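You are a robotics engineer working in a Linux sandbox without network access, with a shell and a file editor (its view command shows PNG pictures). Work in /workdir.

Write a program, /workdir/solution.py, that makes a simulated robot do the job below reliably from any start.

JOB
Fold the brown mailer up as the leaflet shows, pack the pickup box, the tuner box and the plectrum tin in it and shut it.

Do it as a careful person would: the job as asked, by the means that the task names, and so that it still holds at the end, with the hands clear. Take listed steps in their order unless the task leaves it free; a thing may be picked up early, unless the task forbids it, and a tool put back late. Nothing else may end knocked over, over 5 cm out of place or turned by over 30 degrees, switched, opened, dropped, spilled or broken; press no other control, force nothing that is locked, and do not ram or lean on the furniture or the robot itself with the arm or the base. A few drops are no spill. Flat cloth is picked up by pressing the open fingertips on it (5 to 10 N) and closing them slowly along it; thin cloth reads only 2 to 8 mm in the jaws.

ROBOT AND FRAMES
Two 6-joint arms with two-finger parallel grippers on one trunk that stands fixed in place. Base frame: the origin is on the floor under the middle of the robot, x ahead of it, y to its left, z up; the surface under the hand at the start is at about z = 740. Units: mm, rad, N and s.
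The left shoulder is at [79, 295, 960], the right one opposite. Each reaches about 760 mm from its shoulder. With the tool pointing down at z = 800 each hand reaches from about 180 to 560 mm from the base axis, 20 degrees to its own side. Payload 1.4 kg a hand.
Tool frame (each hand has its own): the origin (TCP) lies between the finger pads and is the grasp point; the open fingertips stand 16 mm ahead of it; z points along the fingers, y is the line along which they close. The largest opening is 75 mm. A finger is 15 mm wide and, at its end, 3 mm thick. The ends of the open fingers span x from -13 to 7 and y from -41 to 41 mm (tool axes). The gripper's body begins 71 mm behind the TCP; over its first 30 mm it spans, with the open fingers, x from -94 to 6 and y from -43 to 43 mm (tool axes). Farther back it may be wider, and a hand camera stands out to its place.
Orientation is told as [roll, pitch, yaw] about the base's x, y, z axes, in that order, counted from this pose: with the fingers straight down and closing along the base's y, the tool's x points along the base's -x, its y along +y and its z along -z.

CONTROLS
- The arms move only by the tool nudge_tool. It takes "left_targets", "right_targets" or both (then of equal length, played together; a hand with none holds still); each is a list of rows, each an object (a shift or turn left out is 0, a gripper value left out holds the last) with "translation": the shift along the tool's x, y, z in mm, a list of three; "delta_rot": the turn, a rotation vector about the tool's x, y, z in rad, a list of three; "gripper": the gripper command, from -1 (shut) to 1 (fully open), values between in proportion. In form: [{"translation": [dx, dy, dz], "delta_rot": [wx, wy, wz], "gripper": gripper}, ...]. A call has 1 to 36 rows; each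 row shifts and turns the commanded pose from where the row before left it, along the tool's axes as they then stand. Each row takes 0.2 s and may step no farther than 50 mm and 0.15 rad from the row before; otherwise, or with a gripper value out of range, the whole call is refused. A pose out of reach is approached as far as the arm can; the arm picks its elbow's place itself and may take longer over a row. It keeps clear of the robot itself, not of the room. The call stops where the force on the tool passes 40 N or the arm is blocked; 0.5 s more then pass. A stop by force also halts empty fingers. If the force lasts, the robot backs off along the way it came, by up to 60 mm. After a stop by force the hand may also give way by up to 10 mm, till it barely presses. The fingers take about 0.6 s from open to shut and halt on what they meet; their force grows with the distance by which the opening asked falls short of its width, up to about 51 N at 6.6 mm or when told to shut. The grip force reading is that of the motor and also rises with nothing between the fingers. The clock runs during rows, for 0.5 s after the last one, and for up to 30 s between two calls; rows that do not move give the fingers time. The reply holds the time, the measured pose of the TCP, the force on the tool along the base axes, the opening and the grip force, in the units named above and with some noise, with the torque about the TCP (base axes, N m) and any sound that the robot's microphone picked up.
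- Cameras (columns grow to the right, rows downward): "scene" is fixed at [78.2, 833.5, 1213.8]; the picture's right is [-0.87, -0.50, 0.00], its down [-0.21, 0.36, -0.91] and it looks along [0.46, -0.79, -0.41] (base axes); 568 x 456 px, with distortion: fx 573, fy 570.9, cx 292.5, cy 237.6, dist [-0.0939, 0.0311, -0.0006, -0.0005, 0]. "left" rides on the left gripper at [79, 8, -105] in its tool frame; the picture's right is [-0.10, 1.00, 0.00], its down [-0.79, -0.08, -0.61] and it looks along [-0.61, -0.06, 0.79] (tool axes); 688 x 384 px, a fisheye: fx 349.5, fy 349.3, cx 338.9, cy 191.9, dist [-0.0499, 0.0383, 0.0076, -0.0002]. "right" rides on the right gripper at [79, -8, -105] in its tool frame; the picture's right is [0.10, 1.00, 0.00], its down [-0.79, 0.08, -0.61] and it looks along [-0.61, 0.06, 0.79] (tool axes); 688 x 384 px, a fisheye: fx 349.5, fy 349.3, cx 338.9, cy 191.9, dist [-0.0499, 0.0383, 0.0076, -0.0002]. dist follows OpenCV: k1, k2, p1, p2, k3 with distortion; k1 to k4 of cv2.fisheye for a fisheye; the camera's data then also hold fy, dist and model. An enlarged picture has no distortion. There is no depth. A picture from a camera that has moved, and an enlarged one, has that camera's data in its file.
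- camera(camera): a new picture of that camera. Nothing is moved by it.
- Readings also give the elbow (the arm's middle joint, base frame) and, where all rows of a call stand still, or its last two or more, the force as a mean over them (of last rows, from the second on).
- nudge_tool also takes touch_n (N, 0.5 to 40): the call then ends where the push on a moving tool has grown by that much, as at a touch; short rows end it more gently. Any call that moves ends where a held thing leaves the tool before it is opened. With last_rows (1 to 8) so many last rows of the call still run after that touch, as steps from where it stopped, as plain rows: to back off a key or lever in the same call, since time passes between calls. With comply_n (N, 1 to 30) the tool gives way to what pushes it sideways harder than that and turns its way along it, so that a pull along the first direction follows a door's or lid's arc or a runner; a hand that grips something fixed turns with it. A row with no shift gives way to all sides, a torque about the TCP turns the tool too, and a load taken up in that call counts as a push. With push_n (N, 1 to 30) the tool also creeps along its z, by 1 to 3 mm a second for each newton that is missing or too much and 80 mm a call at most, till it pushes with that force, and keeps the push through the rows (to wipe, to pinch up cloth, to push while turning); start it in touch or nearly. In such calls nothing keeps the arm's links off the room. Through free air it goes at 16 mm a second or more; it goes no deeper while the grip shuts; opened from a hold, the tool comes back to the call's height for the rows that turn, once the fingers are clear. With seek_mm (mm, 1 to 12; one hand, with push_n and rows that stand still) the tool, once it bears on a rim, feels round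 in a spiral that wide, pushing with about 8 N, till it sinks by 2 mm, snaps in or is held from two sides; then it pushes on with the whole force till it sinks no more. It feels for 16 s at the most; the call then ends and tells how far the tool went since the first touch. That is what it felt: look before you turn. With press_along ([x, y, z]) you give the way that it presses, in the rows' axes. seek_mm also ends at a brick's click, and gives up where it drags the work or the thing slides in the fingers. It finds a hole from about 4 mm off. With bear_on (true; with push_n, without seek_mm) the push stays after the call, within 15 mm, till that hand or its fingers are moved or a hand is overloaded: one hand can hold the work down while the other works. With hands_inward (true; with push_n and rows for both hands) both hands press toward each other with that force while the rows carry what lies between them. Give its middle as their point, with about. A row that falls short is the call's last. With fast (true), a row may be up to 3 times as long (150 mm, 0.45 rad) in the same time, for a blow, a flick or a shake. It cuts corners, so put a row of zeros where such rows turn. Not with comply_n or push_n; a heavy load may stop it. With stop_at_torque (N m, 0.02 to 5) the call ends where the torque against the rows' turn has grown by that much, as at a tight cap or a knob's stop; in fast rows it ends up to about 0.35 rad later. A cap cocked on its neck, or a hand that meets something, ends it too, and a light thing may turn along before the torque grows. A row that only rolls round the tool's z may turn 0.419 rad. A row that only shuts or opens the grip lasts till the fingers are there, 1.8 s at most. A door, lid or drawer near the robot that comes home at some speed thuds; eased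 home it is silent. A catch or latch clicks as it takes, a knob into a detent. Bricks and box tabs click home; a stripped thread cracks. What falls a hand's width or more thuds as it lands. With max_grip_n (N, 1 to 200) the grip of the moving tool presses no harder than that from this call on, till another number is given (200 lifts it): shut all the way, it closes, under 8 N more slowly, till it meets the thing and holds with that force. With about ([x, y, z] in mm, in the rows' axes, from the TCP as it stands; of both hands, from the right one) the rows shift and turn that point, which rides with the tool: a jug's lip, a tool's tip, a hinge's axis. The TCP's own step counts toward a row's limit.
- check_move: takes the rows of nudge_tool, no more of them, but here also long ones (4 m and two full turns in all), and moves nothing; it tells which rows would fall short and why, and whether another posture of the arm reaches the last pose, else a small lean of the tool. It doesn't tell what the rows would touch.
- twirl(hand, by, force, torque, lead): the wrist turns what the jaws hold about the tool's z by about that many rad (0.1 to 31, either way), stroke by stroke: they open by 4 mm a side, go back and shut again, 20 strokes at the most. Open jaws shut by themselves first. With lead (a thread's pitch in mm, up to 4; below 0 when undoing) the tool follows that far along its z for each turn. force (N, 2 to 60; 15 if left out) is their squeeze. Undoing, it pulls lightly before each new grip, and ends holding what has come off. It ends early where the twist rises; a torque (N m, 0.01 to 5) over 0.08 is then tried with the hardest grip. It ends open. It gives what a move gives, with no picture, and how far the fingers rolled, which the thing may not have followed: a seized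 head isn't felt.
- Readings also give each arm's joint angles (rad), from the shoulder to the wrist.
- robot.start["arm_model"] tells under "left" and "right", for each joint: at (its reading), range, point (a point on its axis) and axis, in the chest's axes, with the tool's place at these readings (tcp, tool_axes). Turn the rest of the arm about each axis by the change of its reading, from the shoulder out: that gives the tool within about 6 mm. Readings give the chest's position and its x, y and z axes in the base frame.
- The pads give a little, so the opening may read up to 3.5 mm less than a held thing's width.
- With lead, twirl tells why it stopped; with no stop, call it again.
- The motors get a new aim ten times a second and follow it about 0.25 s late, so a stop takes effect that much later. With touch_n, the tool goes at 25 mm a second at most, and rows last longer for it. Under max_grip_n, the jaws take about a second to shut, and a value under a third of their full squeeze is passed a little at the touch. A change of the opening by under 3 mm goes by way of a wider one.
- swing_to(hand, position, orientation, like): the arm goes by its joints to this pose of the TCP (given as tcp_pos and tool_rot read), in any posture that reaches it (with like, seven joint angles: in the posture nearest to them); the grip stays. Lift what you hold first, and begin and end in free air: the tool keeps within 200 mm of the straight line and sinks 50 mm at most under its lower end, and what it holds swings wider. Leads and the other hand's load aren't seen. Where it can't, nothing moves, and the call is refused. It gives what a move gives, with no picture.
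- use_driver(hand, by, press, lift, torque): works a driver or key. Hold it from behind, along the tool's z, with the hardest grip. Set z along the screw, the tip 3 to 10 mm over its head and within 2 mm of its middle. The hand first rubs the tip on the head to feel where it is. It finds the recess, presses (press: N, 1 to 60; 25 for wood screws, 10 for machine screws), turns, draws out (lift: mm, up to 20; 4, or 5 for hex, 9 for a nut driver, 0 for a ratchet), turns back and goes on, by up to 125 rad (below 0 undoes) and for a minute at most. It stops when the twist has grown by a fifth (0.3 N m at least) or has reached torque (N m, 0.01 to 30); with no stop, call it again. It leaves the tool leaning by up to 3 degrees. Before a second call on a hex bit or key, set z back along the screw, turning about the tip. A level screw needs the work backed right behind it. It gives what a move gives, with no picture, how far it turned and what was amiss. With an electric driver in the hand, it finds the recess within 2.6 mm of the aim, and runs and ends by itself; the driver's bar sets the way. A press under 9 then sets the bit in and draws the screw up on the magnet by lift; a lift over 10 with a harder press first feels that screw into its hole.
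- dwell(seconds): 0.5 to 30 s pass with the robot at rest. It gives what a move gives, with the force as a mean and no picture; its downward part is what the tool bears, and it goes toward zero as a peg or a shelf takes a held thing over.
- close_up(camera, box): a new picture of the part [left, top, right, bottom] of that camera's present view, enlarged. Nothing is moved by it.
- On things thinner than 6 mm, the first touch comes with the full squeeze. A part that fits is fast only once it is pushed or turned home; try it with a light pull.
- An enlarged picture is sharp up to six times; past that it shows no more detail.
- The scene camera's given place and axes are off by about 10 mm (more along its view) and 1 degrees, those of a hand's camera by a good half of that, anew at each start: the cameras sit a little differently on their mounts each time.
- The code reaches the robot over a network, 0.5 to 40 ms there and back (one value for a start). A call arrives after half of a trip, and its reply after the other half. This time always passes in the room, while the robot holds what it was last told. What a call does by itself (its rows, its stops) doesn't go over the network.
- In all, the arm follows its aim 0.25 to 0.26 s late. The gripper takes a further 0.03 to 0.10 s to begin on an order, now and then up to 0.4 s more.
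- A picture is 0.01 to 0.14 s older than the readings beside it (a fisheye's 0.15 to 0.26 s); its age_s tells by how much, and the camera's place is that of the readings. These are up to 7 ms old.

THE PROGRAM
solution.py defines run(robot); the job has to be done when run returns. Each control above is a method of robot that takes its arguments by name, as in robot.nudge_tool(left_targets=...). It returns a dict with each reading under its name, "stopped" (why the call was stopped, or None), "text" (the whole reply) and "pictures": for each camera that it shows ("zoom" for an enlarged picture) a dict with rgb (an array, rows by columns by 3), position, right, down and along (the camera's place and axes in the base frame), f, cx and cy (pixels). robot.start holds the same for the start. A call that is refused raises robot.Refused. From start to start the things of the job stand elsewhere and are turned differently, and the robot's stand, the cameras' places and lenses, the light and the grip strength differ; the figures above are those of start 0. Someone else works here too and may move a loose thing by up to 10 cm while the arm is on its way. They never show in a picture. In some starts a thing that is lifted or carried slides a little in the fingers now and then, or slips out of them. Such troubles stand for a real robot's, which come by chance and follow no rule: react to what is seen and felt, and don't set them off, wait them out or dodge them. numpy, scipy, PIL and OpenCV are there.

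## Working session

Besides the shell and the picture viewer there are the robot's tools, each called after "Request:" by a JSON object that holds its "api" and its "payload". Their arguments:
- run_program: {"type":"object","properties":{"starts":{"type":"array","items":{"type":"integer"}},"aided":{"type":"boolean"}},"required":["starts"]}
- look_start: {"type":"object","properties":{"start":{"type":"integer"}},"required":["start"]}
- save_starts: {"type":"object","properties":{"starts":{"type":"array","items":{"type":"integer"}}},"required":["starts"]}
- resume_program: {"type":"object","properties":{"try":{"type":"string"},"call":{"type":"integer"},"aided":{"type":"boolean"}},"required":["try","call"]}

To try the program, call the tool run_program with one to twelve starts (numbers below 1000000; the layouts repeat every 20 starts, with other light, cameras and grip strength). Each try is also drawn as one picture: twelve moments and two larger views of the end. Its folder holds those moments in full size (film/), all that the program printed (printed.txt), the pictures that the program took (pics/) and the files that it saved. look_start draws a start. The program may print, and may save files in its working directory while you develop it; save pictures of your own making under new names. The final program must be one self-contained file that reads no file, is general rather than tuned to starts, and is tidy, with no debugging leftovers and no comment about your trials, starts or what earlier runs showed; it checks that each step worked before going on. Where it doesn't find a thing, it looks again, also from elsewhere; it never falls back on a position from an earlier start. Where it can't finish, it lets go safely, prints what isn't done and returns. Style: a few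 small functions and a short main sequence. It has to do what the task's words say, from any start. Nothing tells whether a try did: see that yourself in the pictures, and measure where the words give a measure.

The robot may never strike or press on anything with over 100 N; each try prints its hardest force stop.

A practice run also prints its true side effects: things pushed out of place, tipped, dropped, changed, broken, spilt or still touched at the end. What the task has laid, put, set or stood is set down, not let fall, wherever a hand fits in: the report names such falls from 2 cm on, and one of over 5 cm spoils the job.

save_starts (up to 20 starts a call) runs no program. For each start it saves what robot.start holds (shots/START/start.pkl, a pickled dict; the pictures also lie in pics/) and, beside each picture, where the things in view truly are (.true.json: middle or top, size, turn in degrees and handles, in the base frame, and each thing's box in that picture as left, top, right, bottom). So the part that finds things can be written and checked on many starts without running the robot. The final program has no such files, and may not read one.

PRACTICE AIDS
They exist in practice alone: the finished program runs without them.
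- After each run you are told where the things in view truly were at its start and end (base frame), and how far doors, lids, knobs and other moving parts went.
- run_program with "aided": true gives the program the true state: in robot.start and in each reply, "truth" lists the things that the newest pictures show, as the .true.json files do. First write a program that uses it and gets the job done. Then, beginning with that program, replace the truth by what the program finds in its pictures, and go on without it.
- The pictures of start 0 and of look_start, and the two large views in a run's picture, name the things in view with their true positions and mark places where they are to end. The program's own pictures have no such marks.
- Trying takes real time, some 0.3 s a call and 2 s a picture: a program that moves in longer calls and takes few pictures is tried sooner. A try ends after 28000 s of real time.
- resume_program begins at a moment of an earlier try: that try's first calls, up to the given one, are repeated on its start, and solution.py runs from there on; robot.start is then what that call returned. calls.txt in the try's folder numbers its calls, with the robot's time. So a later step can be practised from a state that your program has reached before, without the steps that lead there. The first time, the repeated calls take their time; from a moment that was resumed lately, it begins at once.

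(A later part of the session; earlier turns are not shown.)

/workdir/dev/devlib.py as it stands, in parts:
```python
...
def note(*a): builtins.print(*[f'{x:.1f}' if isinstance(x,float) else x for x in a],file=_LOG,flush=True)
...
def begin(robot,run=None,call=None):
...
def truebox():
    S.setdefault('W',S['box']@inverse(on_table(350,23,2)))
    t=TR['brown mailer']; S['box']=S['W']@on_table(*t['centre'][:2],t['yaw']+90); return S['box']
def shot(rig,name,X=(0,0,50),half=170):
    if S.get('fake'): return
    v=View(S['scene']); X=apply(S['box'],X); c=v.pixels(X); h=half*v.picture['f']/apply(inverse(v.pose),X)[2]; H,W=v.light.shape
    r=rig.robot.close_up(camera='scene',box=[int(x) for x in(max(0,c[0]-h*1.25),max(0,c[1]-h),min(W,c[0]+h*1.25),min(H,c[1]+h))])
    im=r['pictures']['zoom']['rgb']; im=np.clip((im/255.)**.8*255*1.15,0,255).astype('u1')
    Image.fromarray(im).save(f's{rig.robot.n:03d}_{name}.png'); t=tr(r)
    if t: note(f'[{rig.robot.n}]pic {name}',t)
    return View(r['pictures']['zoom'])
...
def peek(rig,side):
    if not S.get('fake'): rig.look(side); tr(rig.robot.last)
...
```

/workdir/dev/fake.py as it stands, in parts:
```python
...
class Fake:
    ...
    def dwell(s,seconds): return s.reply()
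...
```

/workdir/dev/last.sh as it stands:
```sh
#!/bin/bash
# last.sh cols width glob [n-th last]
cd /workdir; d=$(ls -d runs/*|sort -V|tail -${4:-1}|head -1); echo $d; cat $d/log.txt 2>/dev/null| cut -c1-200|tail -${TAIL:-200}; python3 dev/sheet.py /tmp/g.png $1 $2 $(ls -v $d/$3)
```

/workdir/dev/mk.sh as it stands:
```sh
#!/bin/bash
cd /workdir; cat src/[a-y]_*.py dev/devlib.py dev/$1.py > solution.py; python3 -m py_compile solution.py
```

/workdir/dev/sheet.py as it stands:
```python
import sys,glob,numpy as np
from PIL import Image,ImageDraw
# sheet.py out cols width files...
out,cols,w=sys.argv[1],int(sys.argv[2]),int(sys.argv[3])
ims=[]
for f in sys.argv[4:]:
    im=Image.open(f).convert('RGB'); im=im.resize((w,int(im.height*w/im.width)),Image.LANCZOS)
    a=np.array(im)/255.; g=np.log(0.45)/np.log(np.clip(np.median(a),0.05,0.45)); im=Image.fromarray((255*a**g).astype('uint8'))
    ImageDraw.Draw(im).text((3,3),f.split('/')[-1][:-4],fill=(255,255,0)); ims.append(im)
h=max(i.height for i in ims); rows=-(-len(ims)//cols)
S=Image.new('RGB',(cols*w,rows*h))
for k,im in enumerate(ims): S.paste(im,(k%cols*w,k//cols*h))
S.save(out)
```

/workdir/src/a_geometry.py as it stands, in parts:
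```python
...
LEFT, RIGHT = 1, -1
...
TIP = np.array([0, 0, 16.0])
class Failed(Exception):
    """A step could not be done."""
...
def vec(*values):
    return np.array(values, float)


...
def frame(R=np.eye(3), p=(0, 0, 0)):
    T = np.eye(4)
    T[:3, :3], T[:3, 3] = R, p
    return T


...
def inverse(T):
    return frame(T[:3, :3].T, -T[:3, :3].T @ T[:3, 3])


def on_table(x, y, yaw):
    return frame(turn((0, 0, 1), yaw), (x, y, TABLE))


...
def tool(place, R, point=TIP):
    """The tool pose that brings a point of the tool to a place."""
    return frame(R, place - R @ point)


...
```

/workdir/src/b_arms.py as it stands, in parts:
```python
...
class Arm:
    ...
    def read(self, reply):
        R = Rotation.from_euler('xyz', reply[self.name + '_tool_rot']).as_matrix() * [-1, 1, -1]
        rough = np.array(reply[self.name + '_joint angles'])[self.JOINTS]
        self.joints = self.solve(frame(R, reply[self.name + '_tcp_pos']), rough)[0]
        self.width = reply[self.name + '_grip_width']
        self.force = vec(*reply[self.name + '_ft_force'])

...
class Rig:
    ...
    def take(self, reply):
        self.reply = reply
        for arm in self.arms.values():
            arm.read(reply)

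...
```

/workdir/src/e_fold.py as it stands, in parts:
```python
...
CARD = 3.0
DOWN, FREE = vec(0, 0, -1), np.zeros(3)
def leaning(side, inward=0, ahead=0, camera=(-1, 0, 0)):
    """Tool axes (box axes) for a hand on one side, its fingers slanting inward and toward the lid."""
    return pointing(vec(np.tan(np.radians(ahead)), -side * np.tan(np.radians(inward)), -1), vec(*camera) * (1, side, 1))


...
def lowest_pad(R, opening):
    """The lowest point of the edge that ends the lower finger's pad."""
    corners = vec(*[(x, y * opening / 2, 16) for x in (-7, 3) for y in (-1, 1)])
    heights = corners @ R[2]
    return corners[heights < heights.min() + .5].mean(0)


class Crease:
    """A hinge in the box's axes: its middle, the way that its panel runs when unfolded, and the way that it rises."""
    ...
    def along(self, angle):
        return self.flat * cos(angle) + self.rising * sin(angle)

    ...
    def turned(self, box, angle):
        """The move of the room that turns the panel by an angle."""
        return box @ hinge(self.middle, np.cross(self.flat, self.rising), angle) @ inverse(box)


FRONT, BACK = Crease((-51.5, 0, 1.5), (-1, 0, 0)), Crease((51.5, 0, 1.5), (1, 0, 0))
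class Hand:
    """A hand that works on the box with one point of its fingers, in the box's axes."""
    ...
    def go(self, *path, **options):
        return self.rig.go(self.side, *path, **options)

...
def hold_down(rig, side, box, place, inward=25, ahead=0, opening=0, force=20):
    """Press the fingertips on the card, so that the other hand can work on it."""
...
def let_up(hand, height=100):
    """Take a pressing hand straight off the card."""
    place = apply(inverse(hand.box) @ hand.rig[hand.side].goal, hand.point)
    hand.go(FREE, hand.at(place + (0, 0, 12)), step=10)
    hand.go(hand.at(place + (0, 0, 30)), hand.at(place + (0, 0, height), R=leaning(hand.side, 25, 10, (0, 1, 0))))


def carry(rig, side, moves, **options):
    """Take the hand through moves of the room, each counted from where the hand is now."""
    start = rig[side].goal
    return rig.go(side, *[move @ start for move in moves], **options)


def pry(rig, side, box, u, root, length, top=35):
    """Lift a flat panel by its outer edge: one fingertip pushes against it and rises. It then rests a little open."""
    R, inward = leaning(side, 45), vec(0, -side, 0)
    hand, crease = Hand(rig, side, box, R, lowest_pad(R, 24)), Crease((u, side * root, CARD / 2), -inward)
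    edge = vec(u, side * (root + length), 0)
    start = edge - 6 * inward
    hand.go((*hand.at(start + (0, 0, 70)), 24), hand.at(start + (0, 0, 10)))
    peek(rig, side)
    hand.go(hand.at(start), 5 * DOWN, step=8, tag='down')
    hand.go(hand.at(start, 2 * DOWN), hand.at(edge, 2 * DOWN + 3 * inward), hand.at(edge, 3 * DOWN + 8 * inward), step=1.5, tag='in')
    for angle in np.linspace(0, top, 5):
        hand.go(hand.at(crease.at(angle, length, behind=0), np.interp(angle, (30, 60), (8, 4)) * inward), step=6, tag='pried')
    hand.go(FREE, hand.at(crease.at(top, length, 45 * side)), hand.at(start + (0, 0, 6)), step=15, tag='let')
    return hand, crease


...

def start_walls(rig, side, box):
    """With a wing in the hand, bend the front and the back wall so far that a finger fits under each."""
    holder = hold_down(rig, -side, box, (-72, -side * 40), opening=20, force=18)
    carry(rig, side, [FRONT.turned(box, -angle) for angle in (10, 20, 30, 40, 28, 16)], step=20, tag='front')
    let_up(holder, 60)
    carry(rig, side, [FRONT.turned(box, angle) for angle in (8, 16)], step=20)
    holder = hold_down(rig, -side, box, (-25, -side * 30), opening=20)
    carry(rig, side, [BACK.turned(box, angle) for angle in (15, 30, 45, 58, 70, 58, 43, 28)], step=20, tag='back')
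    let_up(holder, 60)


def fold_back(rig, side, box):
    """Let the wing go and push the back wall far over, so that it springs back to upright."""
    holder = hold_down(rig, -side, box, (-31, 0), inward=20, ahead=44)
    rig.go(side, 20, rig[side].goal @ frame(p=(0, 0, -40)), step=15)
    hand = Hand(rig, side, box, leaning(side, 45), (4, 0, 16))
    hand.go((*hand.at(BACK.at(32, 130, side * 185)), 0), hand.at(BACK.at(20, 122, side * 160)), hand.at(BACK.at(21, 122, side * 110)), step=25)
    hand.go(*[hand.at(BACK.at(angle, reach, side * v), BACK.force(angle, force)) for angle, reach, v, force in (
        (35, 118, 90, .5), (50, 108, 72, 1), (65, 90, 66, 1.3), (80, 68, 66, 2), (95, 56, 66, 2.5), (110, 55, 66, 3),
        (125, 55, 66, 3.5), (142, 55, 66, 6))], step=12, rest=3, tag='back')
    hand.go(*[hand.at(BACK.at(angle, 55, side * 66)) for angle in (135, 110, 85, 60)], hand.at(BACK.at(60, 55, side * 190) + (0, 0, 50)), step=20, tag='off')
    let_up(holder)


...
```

Request:
{"api": "resume_program", "payload": {"try": "039_start4", "call": 101, "aided": true}}

```text
start 4: the program ran to its end; ended at 324 s after 23 calls; force stops 0; side effects: parts mailer is still touched; picture: runs/045_start4/film.png
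truly, at the start (base frame, mm): brown mailer middle [350.0, 23.0, 741.0], turned -88.0 degrees; pickup box middle [485.0, 279.0, 749.0], turned 94.0 degrees; brown mailer inside top [354.0, 23.0, 743.0], turned -88.0 degrees; tuner box middle [460.0, -209.0, 748.0], turned -97.0 degrees; plectrum tin middle [578.0, -170.0, 748.0], turned 2.0 degrees; brown mailer right inner wall middle [355.0, -173.0, 741.0], turned to -0.0 degrees (shut 90.0, open 0.0); brown mailer right wall top middle [354.0, -137.0, 741.0], turned to -0.0 degrees (shut 90.0, open 0.0); brown mailer right outer wall middle [353.0, -99.0, 741.0], turned to -0.0 degrees (shut 90.0, open 0.0); red plug middle [383.0, -325.0, 747.0], turned -90.0 degrees; brown mailer right front ear middle [269.0, -87.0, 741.0], turned to -0.0 degrees (shut 90.0, open 0.0); brown mailer right back ear middle [437.0, -82.0, 741.0], turned to 0.0 degrees (shut 90.0, open 0.0); brown mailer left front ear middle [263.0, 128.0, 741.0], turned to -0.0 degrees (shut 90.0, open 0.0); red patch lead middle [284.0, -355.0, 743.0]; brown mailer front wall middle [265.0, 21.0, 741.0], turned to 0.0 degrees (shut 90.0, open 0.0); red plug middle [383.0, -385.0, 747.0], turned -90.0 degrees; brown mailer left outer wall middle [346.0, 146.0, 741.0], turned to -0.0 degrees (shut 90.0, open 0.0)
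truly, at the end (base frame, mm): brown mailer middle [389.0, 46.0, 741.0], turned -87.0 degrees; brown mailer inside top [393.0, 46.0, 743.0], turned -87.0 degrees; tuner box middle [463.0, -210.0, 748.0], turned -101.0 degrees; plectrum tin middle [578.0, -170.0, 748.0], turned 2.0 degrees; brown mailer back wall middle [453.0, 49.0, 773.0], turned to 69.4 degrees (shut 90.0, open 0.0); brown mailer front wall middle [335.0, 43.0, 775.0], turned to 84.0 degrees (shut 90.0, open 0.0); brown mailer left back ear middle [448.0, 156.0, 772.0], turned to -0.8 degrees (shut 90.0, open 0.0); brown mailer right front ear middle [336.0, -64.0, 774.0], turned to -8.3 degrees (shut 90.0, open 0.0); brown mailer left outer wall middle [384.0, 168.0, 742.0], turned to 0.1 degrees (shut 90.0, open 0.0); brown mailer left front ear middle [326.0, 150.0, 774.0], turned to -8.3 degrees (shut 90.0, open 0.0); brown mailer lid middle [482.0, 50.0, 852.0], turned to 0.4 degrees (shut 90.0, open 0.0); brown mailer right back ear middle [458.0, -59.0, 772.0], turned to -0.8 degrees (shut 90.0, open 0.0); brown mailer left wall top middle [382.0, 205.0, 742.0], turned to -0.1 degrees (shut 90.0, open 0.0); brown mailer left lid wing middle [477.0, 152.0, 851.0], turned to 0.3 degrees (shut 90.0, open 0.0); brown mailer right outer wall middle [395.0, -77.0, 742.0], turned to 0.1 degrees (shut 90.0, open 0.0); brown mailer right lid wing middle [476.0, -50.0, 855.0], turned to 26.0 degrees (shut 90.0, open 0.0)
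truly, parts that move: brown mailer right inner wall turns from 90 (shut) to 0 (open) degrees: -0 at the start, -0 to -0 on the way, -0 at the end; brown mailer right wall top turns from 90 (shut) to 0 (open) degrees: -0 at the start, -0.1 to -0 on the way, -0.1 at the end; brown mailer right outer wall turns from 90 (shut) to 0 (open) degrees: -0 at the start, -0 to 0.1 on the way, 0.1 at the end; brown mailer right front ear turns from 90 (shut) to 0 (open) degrees: -0 at the start, -20.1 to -0 on the way, -8.3 at the end; brown mailer right back ear turns from 90 (shut) to 0 (open) degrees: 0 at the start, -0.9 to 0 on the way, -0.8 at the end; brown mailer left front ear turns from 90 (shut) to 0 (open) degrees: -0 at the start, -20.1 to -0 on the way, -8.3 at the end; brown mailer front wall turns from 90 (shut) to 0 (open) degrees: 0 at the start, 0 to 143.7 on the way, 84 at the end; brown mailer left outer wall turns from 90 (shut) to 0 (open) degrees: -0 at the start, -0 to 0.1 on the way, 0.1 at the end
```

```bash
cd /workdir && cat $(ls -d runs/*|sort -V|tail -1)/log.txt | cut -c1-160
```

```text
resumed 101
[102]over r:0,-67,41 e-2,-3,3 F-6,-0,9 w25 bm@387,47,741,2,0 fw=140 rfe=-10 lfe=-10
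[103]off0 r:-91,-67,101 e-0,-3,-3 F-1,-0,-1 w30 bm@387,46,741,2,0 fw=76 rfe=-1 lfe=-1
rest 76.2
[105]over r:2,-66,41 e-0,-2,3 F-6,-1,10 w24 fw=142 rfe=-12 lfe=-12
[106]off0 r:-91,-66,104 e0,-2,-0 F-0,-1,-1 w30 bm@388,46,741,2,0 fw=79 rfe=-3 lfe=-3
rest 78.9
[108]over r:2,-67,40 e1,-3,2 F-6,-3,10 w24 fw=143 rfe=-15 lfe=-15
[109]off0 r:-92,-65,103 e-1,-2,-1 F1,0,-1 w30 fw=81 rfe=-3 lfe=-3
rest 80.8
[111]over r:3,-67,41 e1,-3,3 F-7,-1,10 w25 fw=142 rfe=-14 lfe=-14
[113]off30 r:-93,-64,103 e-2,-0,-1 F1,-0,-1 w30 tb@461,-209,748,-9,0 fw=85 rfe=-8 lfe=-8
rest 84.9
[115]over r:3,-66,40 e1,-3,2 F-5,-1,8 w24 fw=143 rfe=-16 lfe=-16
[117]off30 r:-93,-64,104 e-2,-1,-0 F2,-0,-1 w30 bm@389,46,741,2,0 tb@462,-210,748,-10,0 fw=84 rfe=-8 lfe=-8
rest 83.6
[119]over r:3,-67,39 e1,-3,1 F-5,-1,8 w25 fw=143 rfe=-17 lfe=-17
[121]off30 r:-93,-64,103 e-2,-0,-1 F0,-1,-3 w31 bm@389,46,741,3,0 tb@463,-210,748,-11,0 fw=84 rfe=-8 lfe=-8
rest 84.0
later 84.0
```

```bash
cd /workdir && cat dev/e14.py dev/e13.py | head -60 && python3 - <<'E'
s=open('src/e_fold.py').read()
head=s[:s.index("def pry(rig")]
body='''def stand_by(rig, side, box):
    """Bring a working hand out to the side of the box."""
    rig.go(side, box @ tool(vec(-45, side * 195, 130), leaning(side, 25, 10)))


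def set_crease(rig):
    """A crease that is kept bent for a while springs back less."""
    rig.take(rig.robot.dwell(seconds=25))


def pinch_panel(rig, side, box, u, root, length, top):
    """Take hold of a flat panel's outer edge: one fingertip pushes against the edge and rises, lets go and slides under."""
    inward, edge = vec(0, -side, 0), vec(u, side * (root + length), 0)
    crease = Crease((u, side * root, CARD / 2), -inward)
    for lean, margin in ((45, 6), (50, 9), (42, 9), (48, 12)):
        R, start = leaning(side, lean), edge - margin * inward
        hand = Hand(rig, side, box, R, lowest_pad(R, 24))
        hand.go((*hand.at(start + (0, 0, 70)), 24), hand.at(start + (0, 0, 10)))
        peek(rig, side)
        hand.go(hand.at(start), 5 * DOWN, step=8)
        hand.go(2 * DOWN, hand.at(edge, 2 * DOWN + 3 * inward), hand.at(edge, 3 * DOWN + 8 * inward), step=1.5, tag='in')
        hand.go(*[hand.at(crease.at(angle, length, behind=0), np.interp(angle, (30, 60), (8, 4)) * inward)
                  for angle in np.linspace(0, top, 5)], step=6, tag='pried')
        hand.go(FREE, hand.at(crease.at(top, length + 15, side * top * .6)), hand.at(start + (0, 0, 6)), step=15, tag='let')
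        hand.go(hand.at(edge + 20 * inward + (0, 0, 6)), hand.at(crease.at(45, length - 20)), step=8)
        hand.point = TIP
        hand.go((*hand.at(crease.at(45, length - 20, behind=0), R=leaning(side, 45)), 0), step=3, rest=2, tag='pinch')
        if rig[side].width > 1:
            return
    raise Failed('a flat panel could not be lifted')


def pinch_wing(rig, side, box):
    holder = hold_down(rig, -side, box, (150, -side * 50), ahead=10, opening=20, force=22)
    pinch_panel(rig, side, box, 177, 77.1, 58.4, 35)
    let_up(holder, 60)


'''
body+=s[s.index("def start_walls"):s.index("def fold_back")]
body+='''def push_back(rig, side, box, start, *stages):
    """Push the back wall through stages (angle, reach, v, force) with the fingers' straight edge."""
    hand = Hand(rig, side, box, leaning(side, 45), (4, 0, 16))
    hand.go((*hand.at(BACK.at(start + 12, 130, side * 185)), 0), hand.at(BACK.at(start, 122, side * 160)),
            hand.at(BACK.at(start + 1, 122, side * 110)), step=25)
    hand.go(*[hand.at(BACK.at(angle, reach, side * v), BACK.force(angle, force)) for angle, reach, v, force in stages],
            step=12, rest=3, tag='back')
    if stages[-1][0] > 100:
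        set_crease(rig)
    hand.go(*[hand.at(BACK.at(angle, 55, side * 66)) for angle in np.linspace(stages[-1][0] - 7, 68, 4)],
            hand.at(BACK.at(66, 55, side * 190) + (0, 0, 50)), step=20, tag='off')


def fold_back(rig, side, box):
    """Let the wing go and push the back wall far over, so that it springs back to upright."""
    holder = hold_down(rig, -side, box, (-31, 0), inward=20, ahead=44)
    rig.go(side, 20, rig[side].goal @ frame(p=(0, 0, -40)), step=15)
    push_back(rig, side, box, 20, (35, 118, 90, .5), (50, 108, 72, 1), (65, 90, 66, 1.3), (80, 68, 66, 2), (95, 56, 66, 2.5),
              (110, 55, 66, 3), (125, 55, 66, 3.5), (143, 55, 66, 8))
    let_up(holder)


def fold_front(rig, side, box):
    """Hook a finger under the front wall's edge and push the wall far over."""
    holder = hold_down(rig, -side, box, (18, -side * 14), inward=40)
    R = leaning(side, 30, 20, (0, 1, 0))
    hand = Hand(rig, side, box, R)

    def at(angle, reach, opening, v, force=FREE):
        hand.point = lowest_pad(R, opening)
        return *hand.at(FRONT.at(angle, reach, side * v), force), opening

    hand.go((*hand.at((-90, side * 110, 110)), 60), at(30, 85, 60, 45), at(4, 76, 60, 45))
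    peek(rig, side)
    hand.go(at(4, 63, 60, 45, vec(4, 0, 0)), at(12, 61, 60, 45, vec(5, 0, 1)), at(25, 58, 55, 45, vec(5, 0, 1)),
            at(45, 55, 45, 48, vec(4, 0, 1)), step=8, tag='a45')
    hand.go(*[at(angle, 53, 24, v, FRONT.force(angle, force)) for angle, v, force in ((70, 55, 2.5), (95, 62, 2.5), (120, 66, 3), (143, 66, 8))],
            step=12, rest=3, tag='front')
    set_crease(rig)
    hand.go(at(135, 55, 24, 66), at(110, 58, 24, 66), at(90, 60, 30, 66), at(78, 62, 30, 66), at(78, 110, 30, 66), step=20, tag='off')
    let_up(holder)


def hold_open(rig, side, box):
    """Hold the floor down with open fingers, which also keep the front and back walls from leaning in."""
    return hold_down(rig, side, box, (0, side * 34), inward=30, opening=56)


def ear_hand(rig, side, box, wall):
    return Hand(rig, side, box, leaning(side, 33, 12, (-.25, -1, 0)) if wall is FRONT else leaning(side, 35, 0, (-.1, -1, 0)))


def fold_ear(rig, side, box, wall):
    """Push an ear round till it points into the box. The wall gives way to the push, first inward, then outward."""
    def ear(tilt):
        return Crease(wall.at(tilt, 32, side * 85, 0), (0, side, 0), wall.along(tilt + 90))

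    hand = ear_hand(rig, side, box, wall)
    hand.go((*hand.at(ear(66).at(0, 85, behind=22) + (0, 0, 50)), 0), hand.at(ear(66).at(0, 60, behind=22) + (0, 0, 15)),
            hand.at(ear(66).at(0, 33, behind=20) + (0, 0, 8)), step=30)
    peek(rig, side)
    for angle, tilt, force in ((10, 84, 1), (40, 86, 1.5), (70, 85, 1.7), (100, 78, 2), (125, 70, 2.5), (142, 64, 3.5)):
        hand.go(hand.at(ear(tilt).at(angle, 33, behind=4), ear(tilt).force(angle, force)), step=10, tag=f'e{angle}')
    set_crease(rig)
    hand.go(*[hand.at(ear(tilt).at(angle, 34, behind=4)) for angle, tilt in ((130, 66), (100, 70), (75, 70), (60, 70))],
            hand.at(ear(70).at(55, 34, side * 60, 4) + (0, 0, 30)), step=20, tag='off')


def right_walls(rig, side, box):
    """Push the front and the back wall upright again."""
    push_back(rig, side, box, 45, (60, 108, 72, .5), (72, 85, 66, 1), (82, 64, 66, 1.5), (92, 56, 66, 2))
    stand_by(rig, side, box)
    hand = ear_hand(rig, side, box, FRONT)
    outside = [hand.at(FRONT.at(60, 45, side * v, 16) + (0, 0, w)) for v, w in ((150, 50), (110, 5), (62, 5))]
    hand.go(*outside, step=30)
    hand.go(hand.at(FRONT.at(92, 45, side * 62, 4), FRONT.force(90, 2)), step=10, rest=2, tag='front')
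    hand.go(*outside[::-1], step=30, tag='off')


def fold_side(rig, side, box):
    """Raise a side against the ears, roll its inner wall over them and squeeze it home."""
    pinch_panel(rig, side, box, -26, 135, 94, 60)
    outer = Crease((-26, side * 88, 1.5), (0, side, 0))
    carry(rig, side, [outer.turned(box, angle) for angle in (15, 30, 45)], step=20, tag='carried')
    rig.go(side, 30, rig[side].goal @ frame(p=(0, 0, -45)), step=15, tag='released')
    hand = Hand(rig, side, box, leaning(side, 45), (0, 0, 16))
    hand.go((*hand.at(outer.at(45, 185)), 0), hand.at(outer.at(15, 160)), hand.at(outer.at(15, 100)), step=25, tag='under')
    hand.go(*[hand.at(outer.at(angle, 60, behind=4), outer.force(angle, 1.5), leaning(side, 45, ahead)) for angle, ahead in ((40, 10), (60, 20))], step=12, tag='s60')
    hand.go(*[hand.at(outer.at(angle, 60, behind=4), outer.force(angle, force), leaning(side, 40, 28)) for angle, force in ((75, 2), (90, 3))], step=12, tag='s90')
    shot(rig,'s90',(0,side*80,60),110)
    inner = Crease((-3, side * 85, 71), (0, 0, 1), (0, -side, 0))

    def at(angle, opening, force, inward=0):
        hand.R = leaning(side, inward, 33)
        hand.point = vec(-2, -side * opening / 2, 16)
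        return *hand.at(inner.at(angle, 48, behind=5), inner.force(angle, force)), opening

    for waypoint in ((0, 0, 1.5, 35), (30, 30, 1.5, 20), (60, 60, 2, 5), (90, 68, 2), (110, 62, 2), (130, 48, 2), (150, 34, 2), (165, 22, 2), (178, 12, 0)):
        hand.go(at(*waypoint), step=10, tag=f'r{waypoint[0]}')
        if waypoint[0] in (60, 130): shot(rig,'roll',(0,side*70,60),100)
    hand.go(4, rest=3, tag='squeeze')
    shot(rig,'squeeze',(0,side*70,60),100)
    hand.point = TIP
    hand.go(30, hand.at((-45, side * 85, 110)), step=20, tag='off')
    shot(rig,'side',(0,0,50),130)
'''
open('src/e_fold.py','w').write(head+body)
E
cat > dev/e21.py <<'E'
import time
def run(robot):
    t0=time.time()
    rig=begin(robot,'014_start4',36); B=truebox(); s=RIGHT
    pinch_wing(rig,s,B); B=truebox()
    start_walls(rig,s,B); B=truebox()
    N=on_table(376,58,0); carry(rig,s,[N@inverse(B)],step=15,tag='moved'); peek(rig,-s); B=truebox()
    fold_back(rig,s,B); B=truebox(); note('time',time.time()-t0)
    stand_by(rig,s,B)
    fold_front(rig,s,B); B=truebox(); note('time',time.time()-t0)
    for s in (LEFT,RIGHT):
        stand_by(rig,s,B)
        H=hold_open(rig,-s,B)
        for wall in (FRONT,BACK):
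            fold_ear(rig,s,B,wall); B=truebox()
        if s==LEFT: stand_by(rig,s,B); let_up(H)
    shot(rig,'ears',(0,0,50),130); B=truebox(); note('time',time.time()-t0)
    right_walls(rig,s,B); shot(rig,'up',(0,0,50),130); B=truebox()
    stand_by(rig,s,B)
    fold_side(rig,s,B); note('time',time.time()-t0)
E
sed -i 's/if .gripper. in row: a.width=(row\[.gripper.\]+1)\*37.5/if "gripper" in row: a.width=max(2,(row["gripper"]+1)*37.5)/' dev/fake.py
dev/mk.sh e21; python3 dev/fake.py 014_start4 36
```

```text
def swing(B,u,a): return B@hinge(vec(u,0,1.5),(0,-1,0),a)@inverse(B)
def run(robot):
    rig=begin(robot,'029_start4'); B=truebox(); s=RIGHT; c=Crease((51.5,0,1.5),(1,0,0))
    carry(rig,s,[swing(B,51.5,a) for a in (10,20)],step=20,tag='lift')
    carry(rig,s,[swing(B,51.5,-a) for a in (10,20,30,42)],step=20,tag='rest')
    let_up(rig,-s,50)
    carry(rig,s,[on_table(380,50,0)@inverse(B)],step=12,tag='carried'); peek(rig,-s); B=truebox()
    hold_down(rig,-s,B,(-33,0),leaning(-s,20,48,(0,1,0)),0,20)
    rig.go(s,20,rig[s].goal@frame(p=(0,0,-40)),step=15,tag='let')
    shot(rig,'let',(40,0,80),200); B=truebox()
    h=Hand(rig,s,B,leaning(s,45,0),(4,0,16))
    h.go((*h.at(c.at(28,130)+(0,s*185,30)),0),h.at(c.at(20,130)+(0,s*160,0)),h.at(c.at(22,130)+(0,s*110,0)),step=25,tag='under')
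    for a,r,v,t in ((35,125,90,.5),(50,110,72,1),(65,90,66,1.3),(80,68,66,2),(95,56,66,2.5),(110,55,66,3),(125,55,66,3.5),(135,55,66,4),(142,55,66,6)):
        h.go(h.at(c.at(a,r)+(0,s*v,0),c.force(a,t)),step=12,tag=f'a{a}'); note('  ',h.place)
        if a in(50,95,125,142): shot(rig,'fold',(20,0,90),170)
    h.go(h.at(c.at(135,55)+(0,s*65,0)),*[h.at(c.at(a,55)+(0,s*65,0)) for a in (110,85,60)],h.at(c.at(60,55)+(0,s*160,40)),step=20,tag='off')
    shot(rig,'off',(60,0,90),170)
def swing(B,u,a): return B@hinge(vec(u,0,1.5),(0,-1,0),a)@inverse(B)
def run(robot):
    rig=begin(robot,'014_start4'); B=S['box']; s=RIGHT; RH=leaning(-s,25,0,(0,1,0))
    hold_down(rig,-s,B,(150,-s*50),leaning(-s,25,10,(0,1,0)),20,22)
    pinch(rig,s,B,177,77.1,58.4)
    shot(rig,'pinch',(150,s*90,30),80)
    let_up(rig,-s,50)
    hold_down(rig,-s,B,(-72,-s*40),RH,20,18)
    carry(rig,s,[swing(B,-51.5,a) for a in (10,20,30,38)],step=20,tag='tilt')
    shot(rig,'tilt',(60,0,80),200)
    carry(rig,s,[swing(B,-51.5,-a) for a in (10,22)],step=20,tag='back')
    let_up(rig,-s,50)
    carry(rig,s,[swing(B,-51.5,-a) for a in (8,16)],step=20,tag='flat')
    shot(rig,'flat',(60,0,80),200)
    hold_down(rig,-s,B,(-25,-s*45),RH,20,18)
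    carry(rig,s,[swing(B,51.5,a) for a in (10,20,30,40,50)],step=20,tag='lift')
    shot(rig,'lift',(60,0,80),200)
dry run done time 10.6
```

Request:
{"api": "resume_program", "payload": {"try": "014_start4", "call": 36, "aided": true}}

```text
start 4: the program crashed; ended at 343 s after 84 calls; force stops 1, the hardest at 40 N; side effects: parts mailer is still touched; picture: runs/046_start4/film.png
truly, at the start (base frame, mm): brown mailer middle [350.0, 23.0, 741.0], turned -88.0 degrees; pickup box middle [485.0, 279.0, 749.0], turned 94.0 degrees; brown mailer inside top [354.0, 23.0, 743.0], turned -88.0 degrees; tuner box middle [460.0, -209.0, 748.0], turned -97.0 degrees; plectrum tin middle [578.0, -170.0, 748.0], turned 2.0 degrees; brown mailer right inner wall middle [355.0, -173.0, 741.0], turned to -0.0 degrees (shut 90.0, open 0.0); brown mailer right wall top middle [354.0, -137.0, 741.0], turned to -0.0 degrees (shut 90.0, open 0.0); brown mailer right outer wall middle [353.0, -99.0, 741.0], turned to -0.0 degrees (shut 90.0, open 0.0); red plug middle [383.0, -325.0, 747.0], turned -90.0 degrees; brown mailer right front ear middle [269.0, -87.0, 741.0], turned to -0.0 degrees (shut 90.0, open 0.0); brown mailer right back ear middle [437.0, -82.0, 741.0], turned to 0.0 degrees (shut 90.0, open 0.0); brown mailer left front ear middle [263.0, 128.0, 741.0], turned to -0.0 degrees (shut 90.0, open 0.0); red patch lead middle [284.0, -355.0, 743.0]; brown mailer front wall middle [265.0, 21.0, 741.0], turned to 0.0 degrees (shut 90.0, open 0.0); red plug middle [383.0, -385.0, 747.0], turned -90.0 degrees; brown mailer left outer wall middle [346.0, 146.0, 741.0], turned to -0.0 degrees (shut 90.0, open 0.0)
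truly, at the end (base frame, mm): brown mailer middle [435.0, 60.0, 741.0], turned -65.0 degrees; pickup box middle [485.0, 279.0, 749.0], turned 94.0 degrees; brown mailer inside top [438.0, 61.0, 743.0], turned -65.0 degrees; tuner box middle [472.0, -213.0, 748.0], turned -115.0 degrees; plectrum tin middle [578.0, -170.0, 748.0], turned 2.0 degrees; brown mailer left back ear middle [438.0, 158.0, 780.0], turned to 82.2 degrees (shut 90.0, open 0.0); brown mailer left outer wall middle [382.0, 170.0, 742.0], turned to 0.3 degrees (shut 90.0, open 0.0); brown mailer back wall middle [494.0, 88.0, 772.0], turned to 65.1 degrees (shut 90.0, open 0.0); brown mailer front wall middle [359.0, 24.0, 751.0], turned to 16.8 degrees (shut 90.0, open 0.0); brown mailer left front ear middle [314.0, 122.0, 751.0], turned to 0.7 degrees (shut 90.0, open 0.0); brown mailer right wall top middle [503.0, -85.0, 742.0], turned to -0.1 degrees (shut 90.0, open 0.0); brown mailer right inner wall middle [518.0, -118.0, 742.0], turned to -0.0 degrees (shut 90.0, open 0.0); brown mailer right outer wall middle [487.0, -51.0, 742.0], turned to 0.1 degrees (shut 90.0, open 0.0); brown mailer left wall top middle [366.0, 204.0, 742.0], turned to -0.1 degrees (shut 90.0, open 0.0); brown mailer right front ear middle [406.0, -73.0, 751.0], turned to -0.0 degrees (shut 90.0, open 0.0); brown mailer right back ear middle [542.0, -8.0, 770.0], turned to -8.6 degrees (shut 90.0, open 0.0)
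truly, parts that move: brown mailer right inner wall turns from 90 (shut) to 0 (open) degrees: -0 at the start, -0 to -0 on the way, -0 at the end; brown mailer right wall top turns from 90 (shut) to 0 (open) degrees: -0 at the start, -0.1 to -0 on the way, -0.1 at the end; brown mailer right outer wall turns from 90 (shut) to 0 (open) degrees: -0 at the start, -0 to 0.5 on the way, 0.1 at the end; brown mailer right front ear turns from 90 (shut) to 0 (open) degrees: -0 at the start, -0 to -0 on the way, -0 at the end; brown mailer right back ear turns from 90 (shut) to 0 (open) degrees: 0 at the start, -20.8 to 0.1 on the way, -8.6 at the end; brown mailer left front ear turns from 90 (shut) to 0 (open) degrees: -0 at the start, -0 to 0.8 on the way, 0.7 at the end; brown mailer front wall turns from 90 (shut) to 0 (open) degrees: 0 at the start, 0 to 41.4 on the way, 16.8 at the end; brown mailer left outer wall turns from 90 (shut) to 0 (open) degrees: -0 at the start, -0 to 3 on the way, 0.3 at the end
Traceback (most recent call last):
  File "solution.py", line 817, in run
    fold_ear(rig,s,B,wall); B=truebox()
    ~~~~~~~~^^^^^^^^^^^^^^
  File "solution.py", line 673, in fold_ear
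    hand.go((*hand.at(ear(66).at(0, 85, behind=22) + (0, 0, 50)), 0), hand.at(ear(66).at(0, 60, behind=22) + (0, 0, 15)),
    ~~~~~~~^^^^^^^^^^^^^^^^^^^^^^^^^^^^^^^^^^^^^^^^^^^^^^^^^^^^^^^^^^^^^^^^^^^^^^^^^^^^^^^^^^^^^^^^^^^^^^^^^^^^^^^^^^^^^^
  File "solution.py", line 537, in go
    return self.rig.go(self.side, *path, **options)
           ~~~~~~~~~~~^^^^^^^^^^^^^^^^^^^^^^^^^^^^^
  File "solution.py", line 268, in go
    return self.move({side: path}, **options)
           ~~~~~~~~~^^^^^^^^^^^^^^^^^^^^^^^^^
  File "solution.py", line 746, in move
    ok=_move(s,paths,**k); r=s.reply; f=lambda a:','.join(f'{x:.0f}' for x in a); B=S.get('box',np.eye(4))
  File "solution.py", line 236, in move
    wanted = {arm: arm.head_for(blend(a[0], b[0], share), a[1] + share * (b[1] - a[1]))
                   ~~~~~~~~~~~~^^^^^^^^^^^^^^^^^^^^^^^^^^^^^^^^^^^^^^^^^^^^^^^^^^^^^^^^
  File "solution.py", line 197, in head_for
    raise Failed(f'the {self.name} hand cannot reach {T[:3, 3].round()}')
<run_path>.Failed: the right hand cannot reach [538. -84. 824.]
```

```bash
cd /workdir; dev/last.sh 4 360 's[0-9]*.png'
```

```text
runs/046_start4
resumed 36
[38]hold l:156,53,3 e-6,6,-2 F1,1,23 w20 bm@350,23,742,2,0
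[42]in r:176,-122,12 e1,5,3 F1,-6,1 w24 
[43]pried r:176,-107,52 e1,9,8 F7,-5,1 w24 rlw=42
[44]let r:175,-133,18 e0,-0,3 F-4,0,1 w24 rlw=16
[45] r:174,-102,30 e-1,-5,-6 F6,-1,-3 w24 rlw=34
[46]pinch r:175,-105,31 e-1,-1,2 F-2,0,0 w2 rlw=45
[50]hold l:-70,41,5 e2,3,2 F0,1,22 w20 
[51]front r:159,-105,90 e-2,-1,-1 F3,0,-1 w2 bm@349,23,754,2,14 fw=14 low=3 bw=2
[52] l:-72,39,14 e-0,1,-1 F-1,-1,-1 w20 bm@349,23,755,1,13 low=1
[54] r:178,-103,33 e1,1,4 F-4,0,0 w2 bm@353,26,742,2,1 bw=-0
[56]hold l:-23,33,5 e2,6,1 F-1,0,21 w20 bm@353,26,741,2,0
[57]back r:147,-105,82 e-2,-1,-3 F-5,-0,1 w2 bm@352,25,741,1,0 bw=26
[58] l:-26,32,13 e-1,4,-2 F0,0,0 w20 bm@352,25,742,1,0
[60]moved r:175,-77,85 e1,-1,1 F-2,-1,-0 w2 bm@382,52,743,0,1
[63]hold l:-33,3,3 e-3,5,-1 F-1,1,21 w0 bm@382,52,741,1,0 bw=29
[64] r:134,-129,109 e1,0,-0 F3,0,-1 w20 rlw=24 bw=24
[66]back r:1,-76,42 e-11,-10,6 F2,-4,10 w0 bm@382,53,741,1,0 rbe=-15 rlw=27 l=-9 bw=142
[68]off r:78,-190,98 e-1,-0,-3 F2,-0,-0 w0 bw=124 l=2 rbe=-9 lbe=-9
[69] l:-30,-0,16 e0,3,-0 F-0,0,-1 w0 bw=85
time 233.8
[72] l:24,11,66 e0,0,0 F-1,-0,-1 w0 bw=82
   STOP stopped in row 6 (left hand): the arm was blocked (hand on something outside); the commanded pose is now the measured one ['the left forearm leant on something, up to 11 N', 'stops so far: 1',
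[73]hold l:17,15,5 e-1,3,1 F-0,2,24 w0 bm@383,52,741,0,0 bw=72 l=-0
[76]a45 r:-72,-45,46 e-1,0,-3 F-4,0,0 w45 bm@386,51,741,2,0 fw=41
[77]front r:-84,-50,39 e0,0,0 F0,1,0 w34 bm@392,49,747,3,6 tb@465,-212,748,-14,0 fw=19
   STOP stopped in row 1 (left hand): the force on the tool passed its limit at 40 N (the readings are from after the stop); the commanded pose is now the measured one ['stops so far: 2, the hardest a
[79]off r:-54,-61,120 e8,2,5 F0,-0,-1 w30 bm@435,60,741,25,0 tb@472,-213,748,-25,0 fw=17 bw=75
time 318.7
[84]hold r:4,-39,2 e4,-7,-1 F3,0,16 w56 
[87]e10 l:-49,123,35 e4,4,2 F0,-1,1 w0 
[88]e40 l:-30,116,38 e5,3,4 F-0,1,1 w0 
[89]e70 l:-23,101,40 e2,1,4 F-1,0,1 w0 
[90]e100 l:-29,84,42 e-3,1,2 F-0,0,0 w0 
[91]e125 l:-45,73,40 e-10,3,-1 F0,0,-1 w0 
   FAR 1 left [366.1 118.  794.8] 3.5 [ 0.3  0.4  2.5 -0.3  1.3  2. ]
[92]e142 l:-63,70,34 e-19,6,-6 F1,0,2 w0 
   FAR 2 left [360.8 106.9 793.8] 8.3 [ 0.3  0.4  2.5 -0.3  1.3  2. ]
[94]off l:-42,173,69 e-4,5,-1 F2,-1,-1 w0 bm@434,60,741,25,0
   FAR 1 left [364.3 113.7 795.6] 5.3 [ 0.3  0.4  2.5 -0.3  1.3  2. ]
[97]e10 l:51,129,31 e-2,10,-2 F3,1,-0 w0 lbe=17
[98]e40 l:35,122,33 e-0,9,-1 F1,2,-1 w0 lbe=38
[99]e70 l:23,109,33 e-2,8,-3 F2,1,-2 w0 lbe=63
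[100]e100 l:27,92,38 e1,7,-1 F-2,2,1 w0 lbe=89
   FAR 1 left [416.7 157.7 792.8] 3.5 [0.1 0.6 2.2 0.1 1.  2. ]
[101]e125 l:38,78,41 e2,6,-1 F-0,1,2 w0 lbe=118 bw=68
   FAR 2 left [430.8 148.9 794.7] 6.3 [0.1 0.6 2.2 0.1 1.  2. ]
[102]e142 l:52,71,39 e6,7,-1 F-1,1,0 w0 lbe=138 bw=56
   FAR 2 left [442.8 145.7 793.7] 7.0 [0.1 0.6 2.1 0.1 1.  2. ]
[104]off l:35,174,68 e-3,6,-2 F1,-0,-1 w0 bw=65 lbe=82
   FAR 2 left [435.3 147.5 795.5] 6.6 [0.1 0.6 2.1 0.1 1.  2. ]
[110]hold l:-4,45,3 e-4,13,-0 F-0,1,24 w56 
[113]e10 r:-38,-121,49 e14,-3,15 F2,-1,0 w0 
[114]e40 r:-19,-114,54 e15,-1,19 F3,-0,-0 w0 
[115]e70 r:-13,-95,54 e11,5,17 F-2,1,2 w0 
[116]e100 r:-22,-78,52 e3,5,12 F-4,0,0 w0 
[117]e125 r:-38,-63,48 e-3,6,7 F2,-0,-0 w0 
[118]e142 r:-55,-54,41 e-10,7,1 F2,-1,-2 w0 
[120]off r:-33,-168,80 e5,-0,10 F-2,1,-0 w0 bm@435,60,741,25,0ls: cannot access 'runs/046_start4/s[0-9]*.png': No such file or directory
Traceback (most recent call last):
  File "/workdir/dev/sheet.py", line 10, in <module>
    h=max(i.height for i in ims); rows=-(-len(ims)//cols)
ValueError: max() iterable argument is empty
```

View /tmp/g.png

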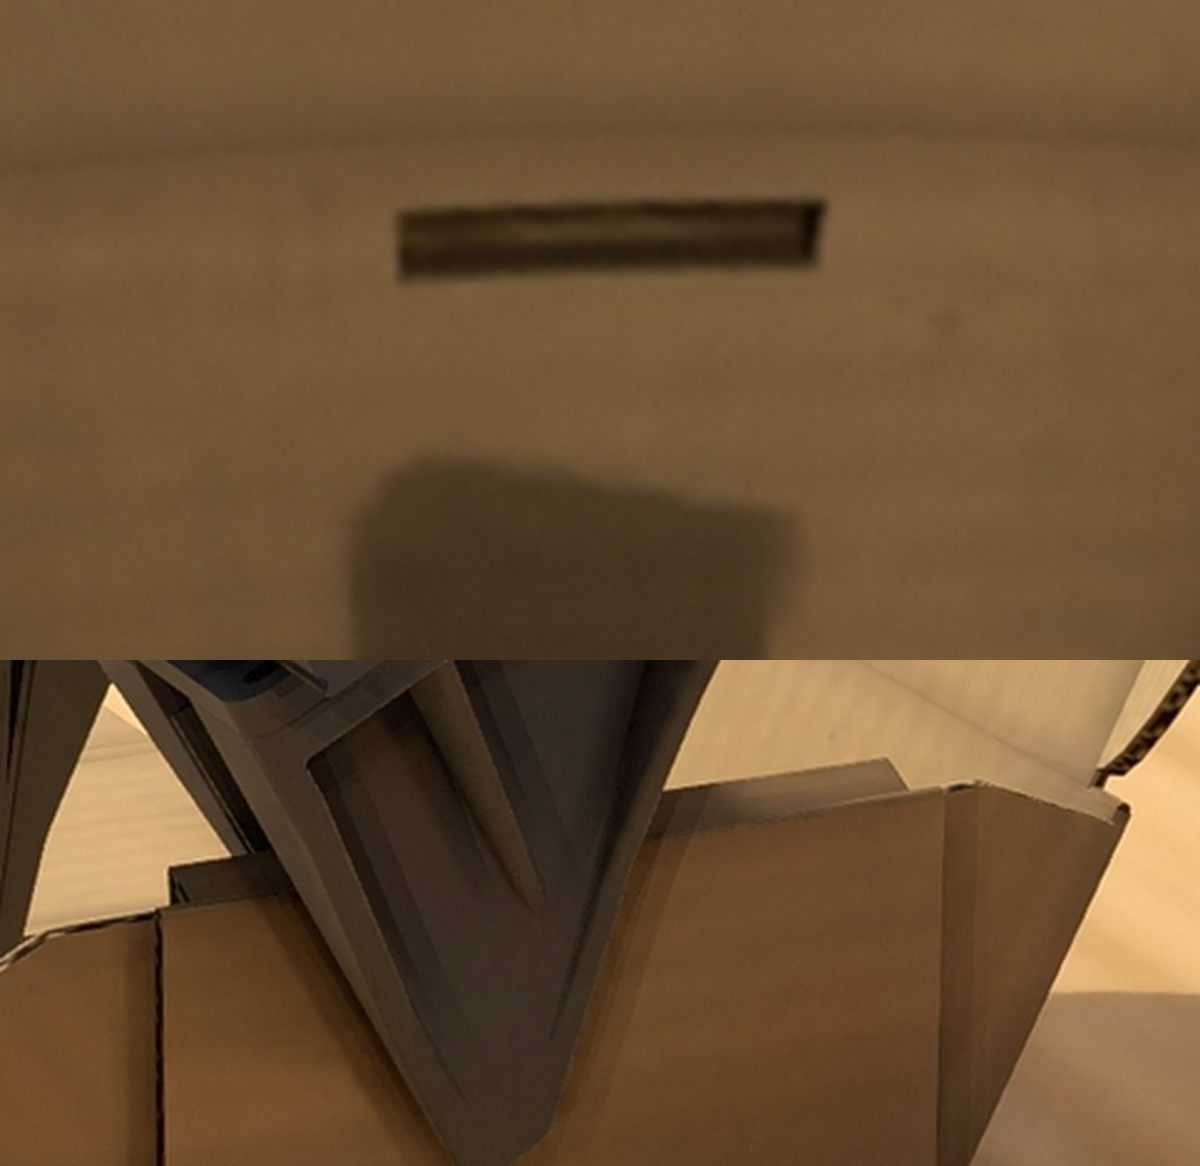

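```bash
cd /workdir && ls -l --time-style=full-iso runs/012_start*/film.png runs/012_start*/solution.py runs/012_start*/log.txt runs/046_start4/log.txt runs/046_start4/solution.py runs/046_start4/film.png| awk '{print $7,$9}'; sed -n 66,82p runs/046_start4/calls.txt; ls runs/046_start4/film runs/046_start4/pics | head -40; grep -A1 "^\[72\]\|^\[77\]" runs/046_start4/log.txt | cut -c1-600
```

```text
00:00:00.000000000 runs/012_start24/film.png
18:12:55.411980998 runs/012_start24/log.txt
18:11:20.420021692 runs/012_start24/solution.py
00:00:00.000000000 runs/012_start4/film.png
18:12:54.954177358 runs/012_start4/log.txt
18:11:20.620494408 runs/012_start4/solution.py
00:00:00.000000000 runs/012_start44/film.png
18:12:55.046921569 runs/012_start44/log.txt
18:11:20.871479300 runs/012_start44/solution.py
00:00:00.000000000 runs/046_start4/film.png
21:08:17.536606464 runs/046_start4/log.txt
20:58:59.010513925 runs/046_start4/solution.py
66 130.6 s nudge_tool
67 156.1 s dwell
68 159.8 s nudge_tool
69 161.6 s nudge_tool
70 163.4 s nudge_tool
71 164.8 s nudge_tool
72 166.5 s nudge_tool
73 169.3 s nudge_tool
74 173.6 s nudge_tool
75 173.7 s camera
76 177.2 s nudge_tool
77 178.0 s nudge_tool
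78 203.5 s dwell
79 206.5 s nudge_tool
80 207.7 s nudge_tool
81 209.1 s nudge_tool
82 213.1 s nudge_tool
runs/046_start4/film:
00_64s.png
01_80s.png
02_87s.png
03_100s.png
04_112s.png
05_131s.png
06_156s.png
07_174s.png
08_215s.png
09_288s.png
10_304s.png
11_343s.png

runs/046_start4/pics:
052_right.json
052_right.png
079_left.json
079_left.png
098_right.json
098_right.png
111_left.json
111_left.png
122_left.json
122_left.png
140_right.json
140_right.png
[72] l:24,11,66 e0,0,0 F-1,-0,-1 w0 bw=82
   STOP stopped in row 6 (left hand): the arm was blocked (hand on something outside); the commanded pose is now the measured one ['the left forearm leant on something, up to 11 N', 'stops so far: 1', 'stopped in row 6 (left hand): the arm was blocked (hand on something outside); the commanded pose is now the measured one']
--
[77]front r:-84,-50,39 e0,0,0 F0,1,0 w34 bm@392,49,747,3,6 tb@465,-212,748,-14,0 fw=19
   STOP stopped in row 1 (left hand): the force on the tool passed its limit at 40 N (the readings are from after the stop); the commanded pose is now the measured one ['stops so far: 2, the hardest at 40 N', 'stopped in row 1 (left hand): the force on the tool passed its limit at 40 N (the readings are from after the stop); the commanded pose is now the measured one']
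```

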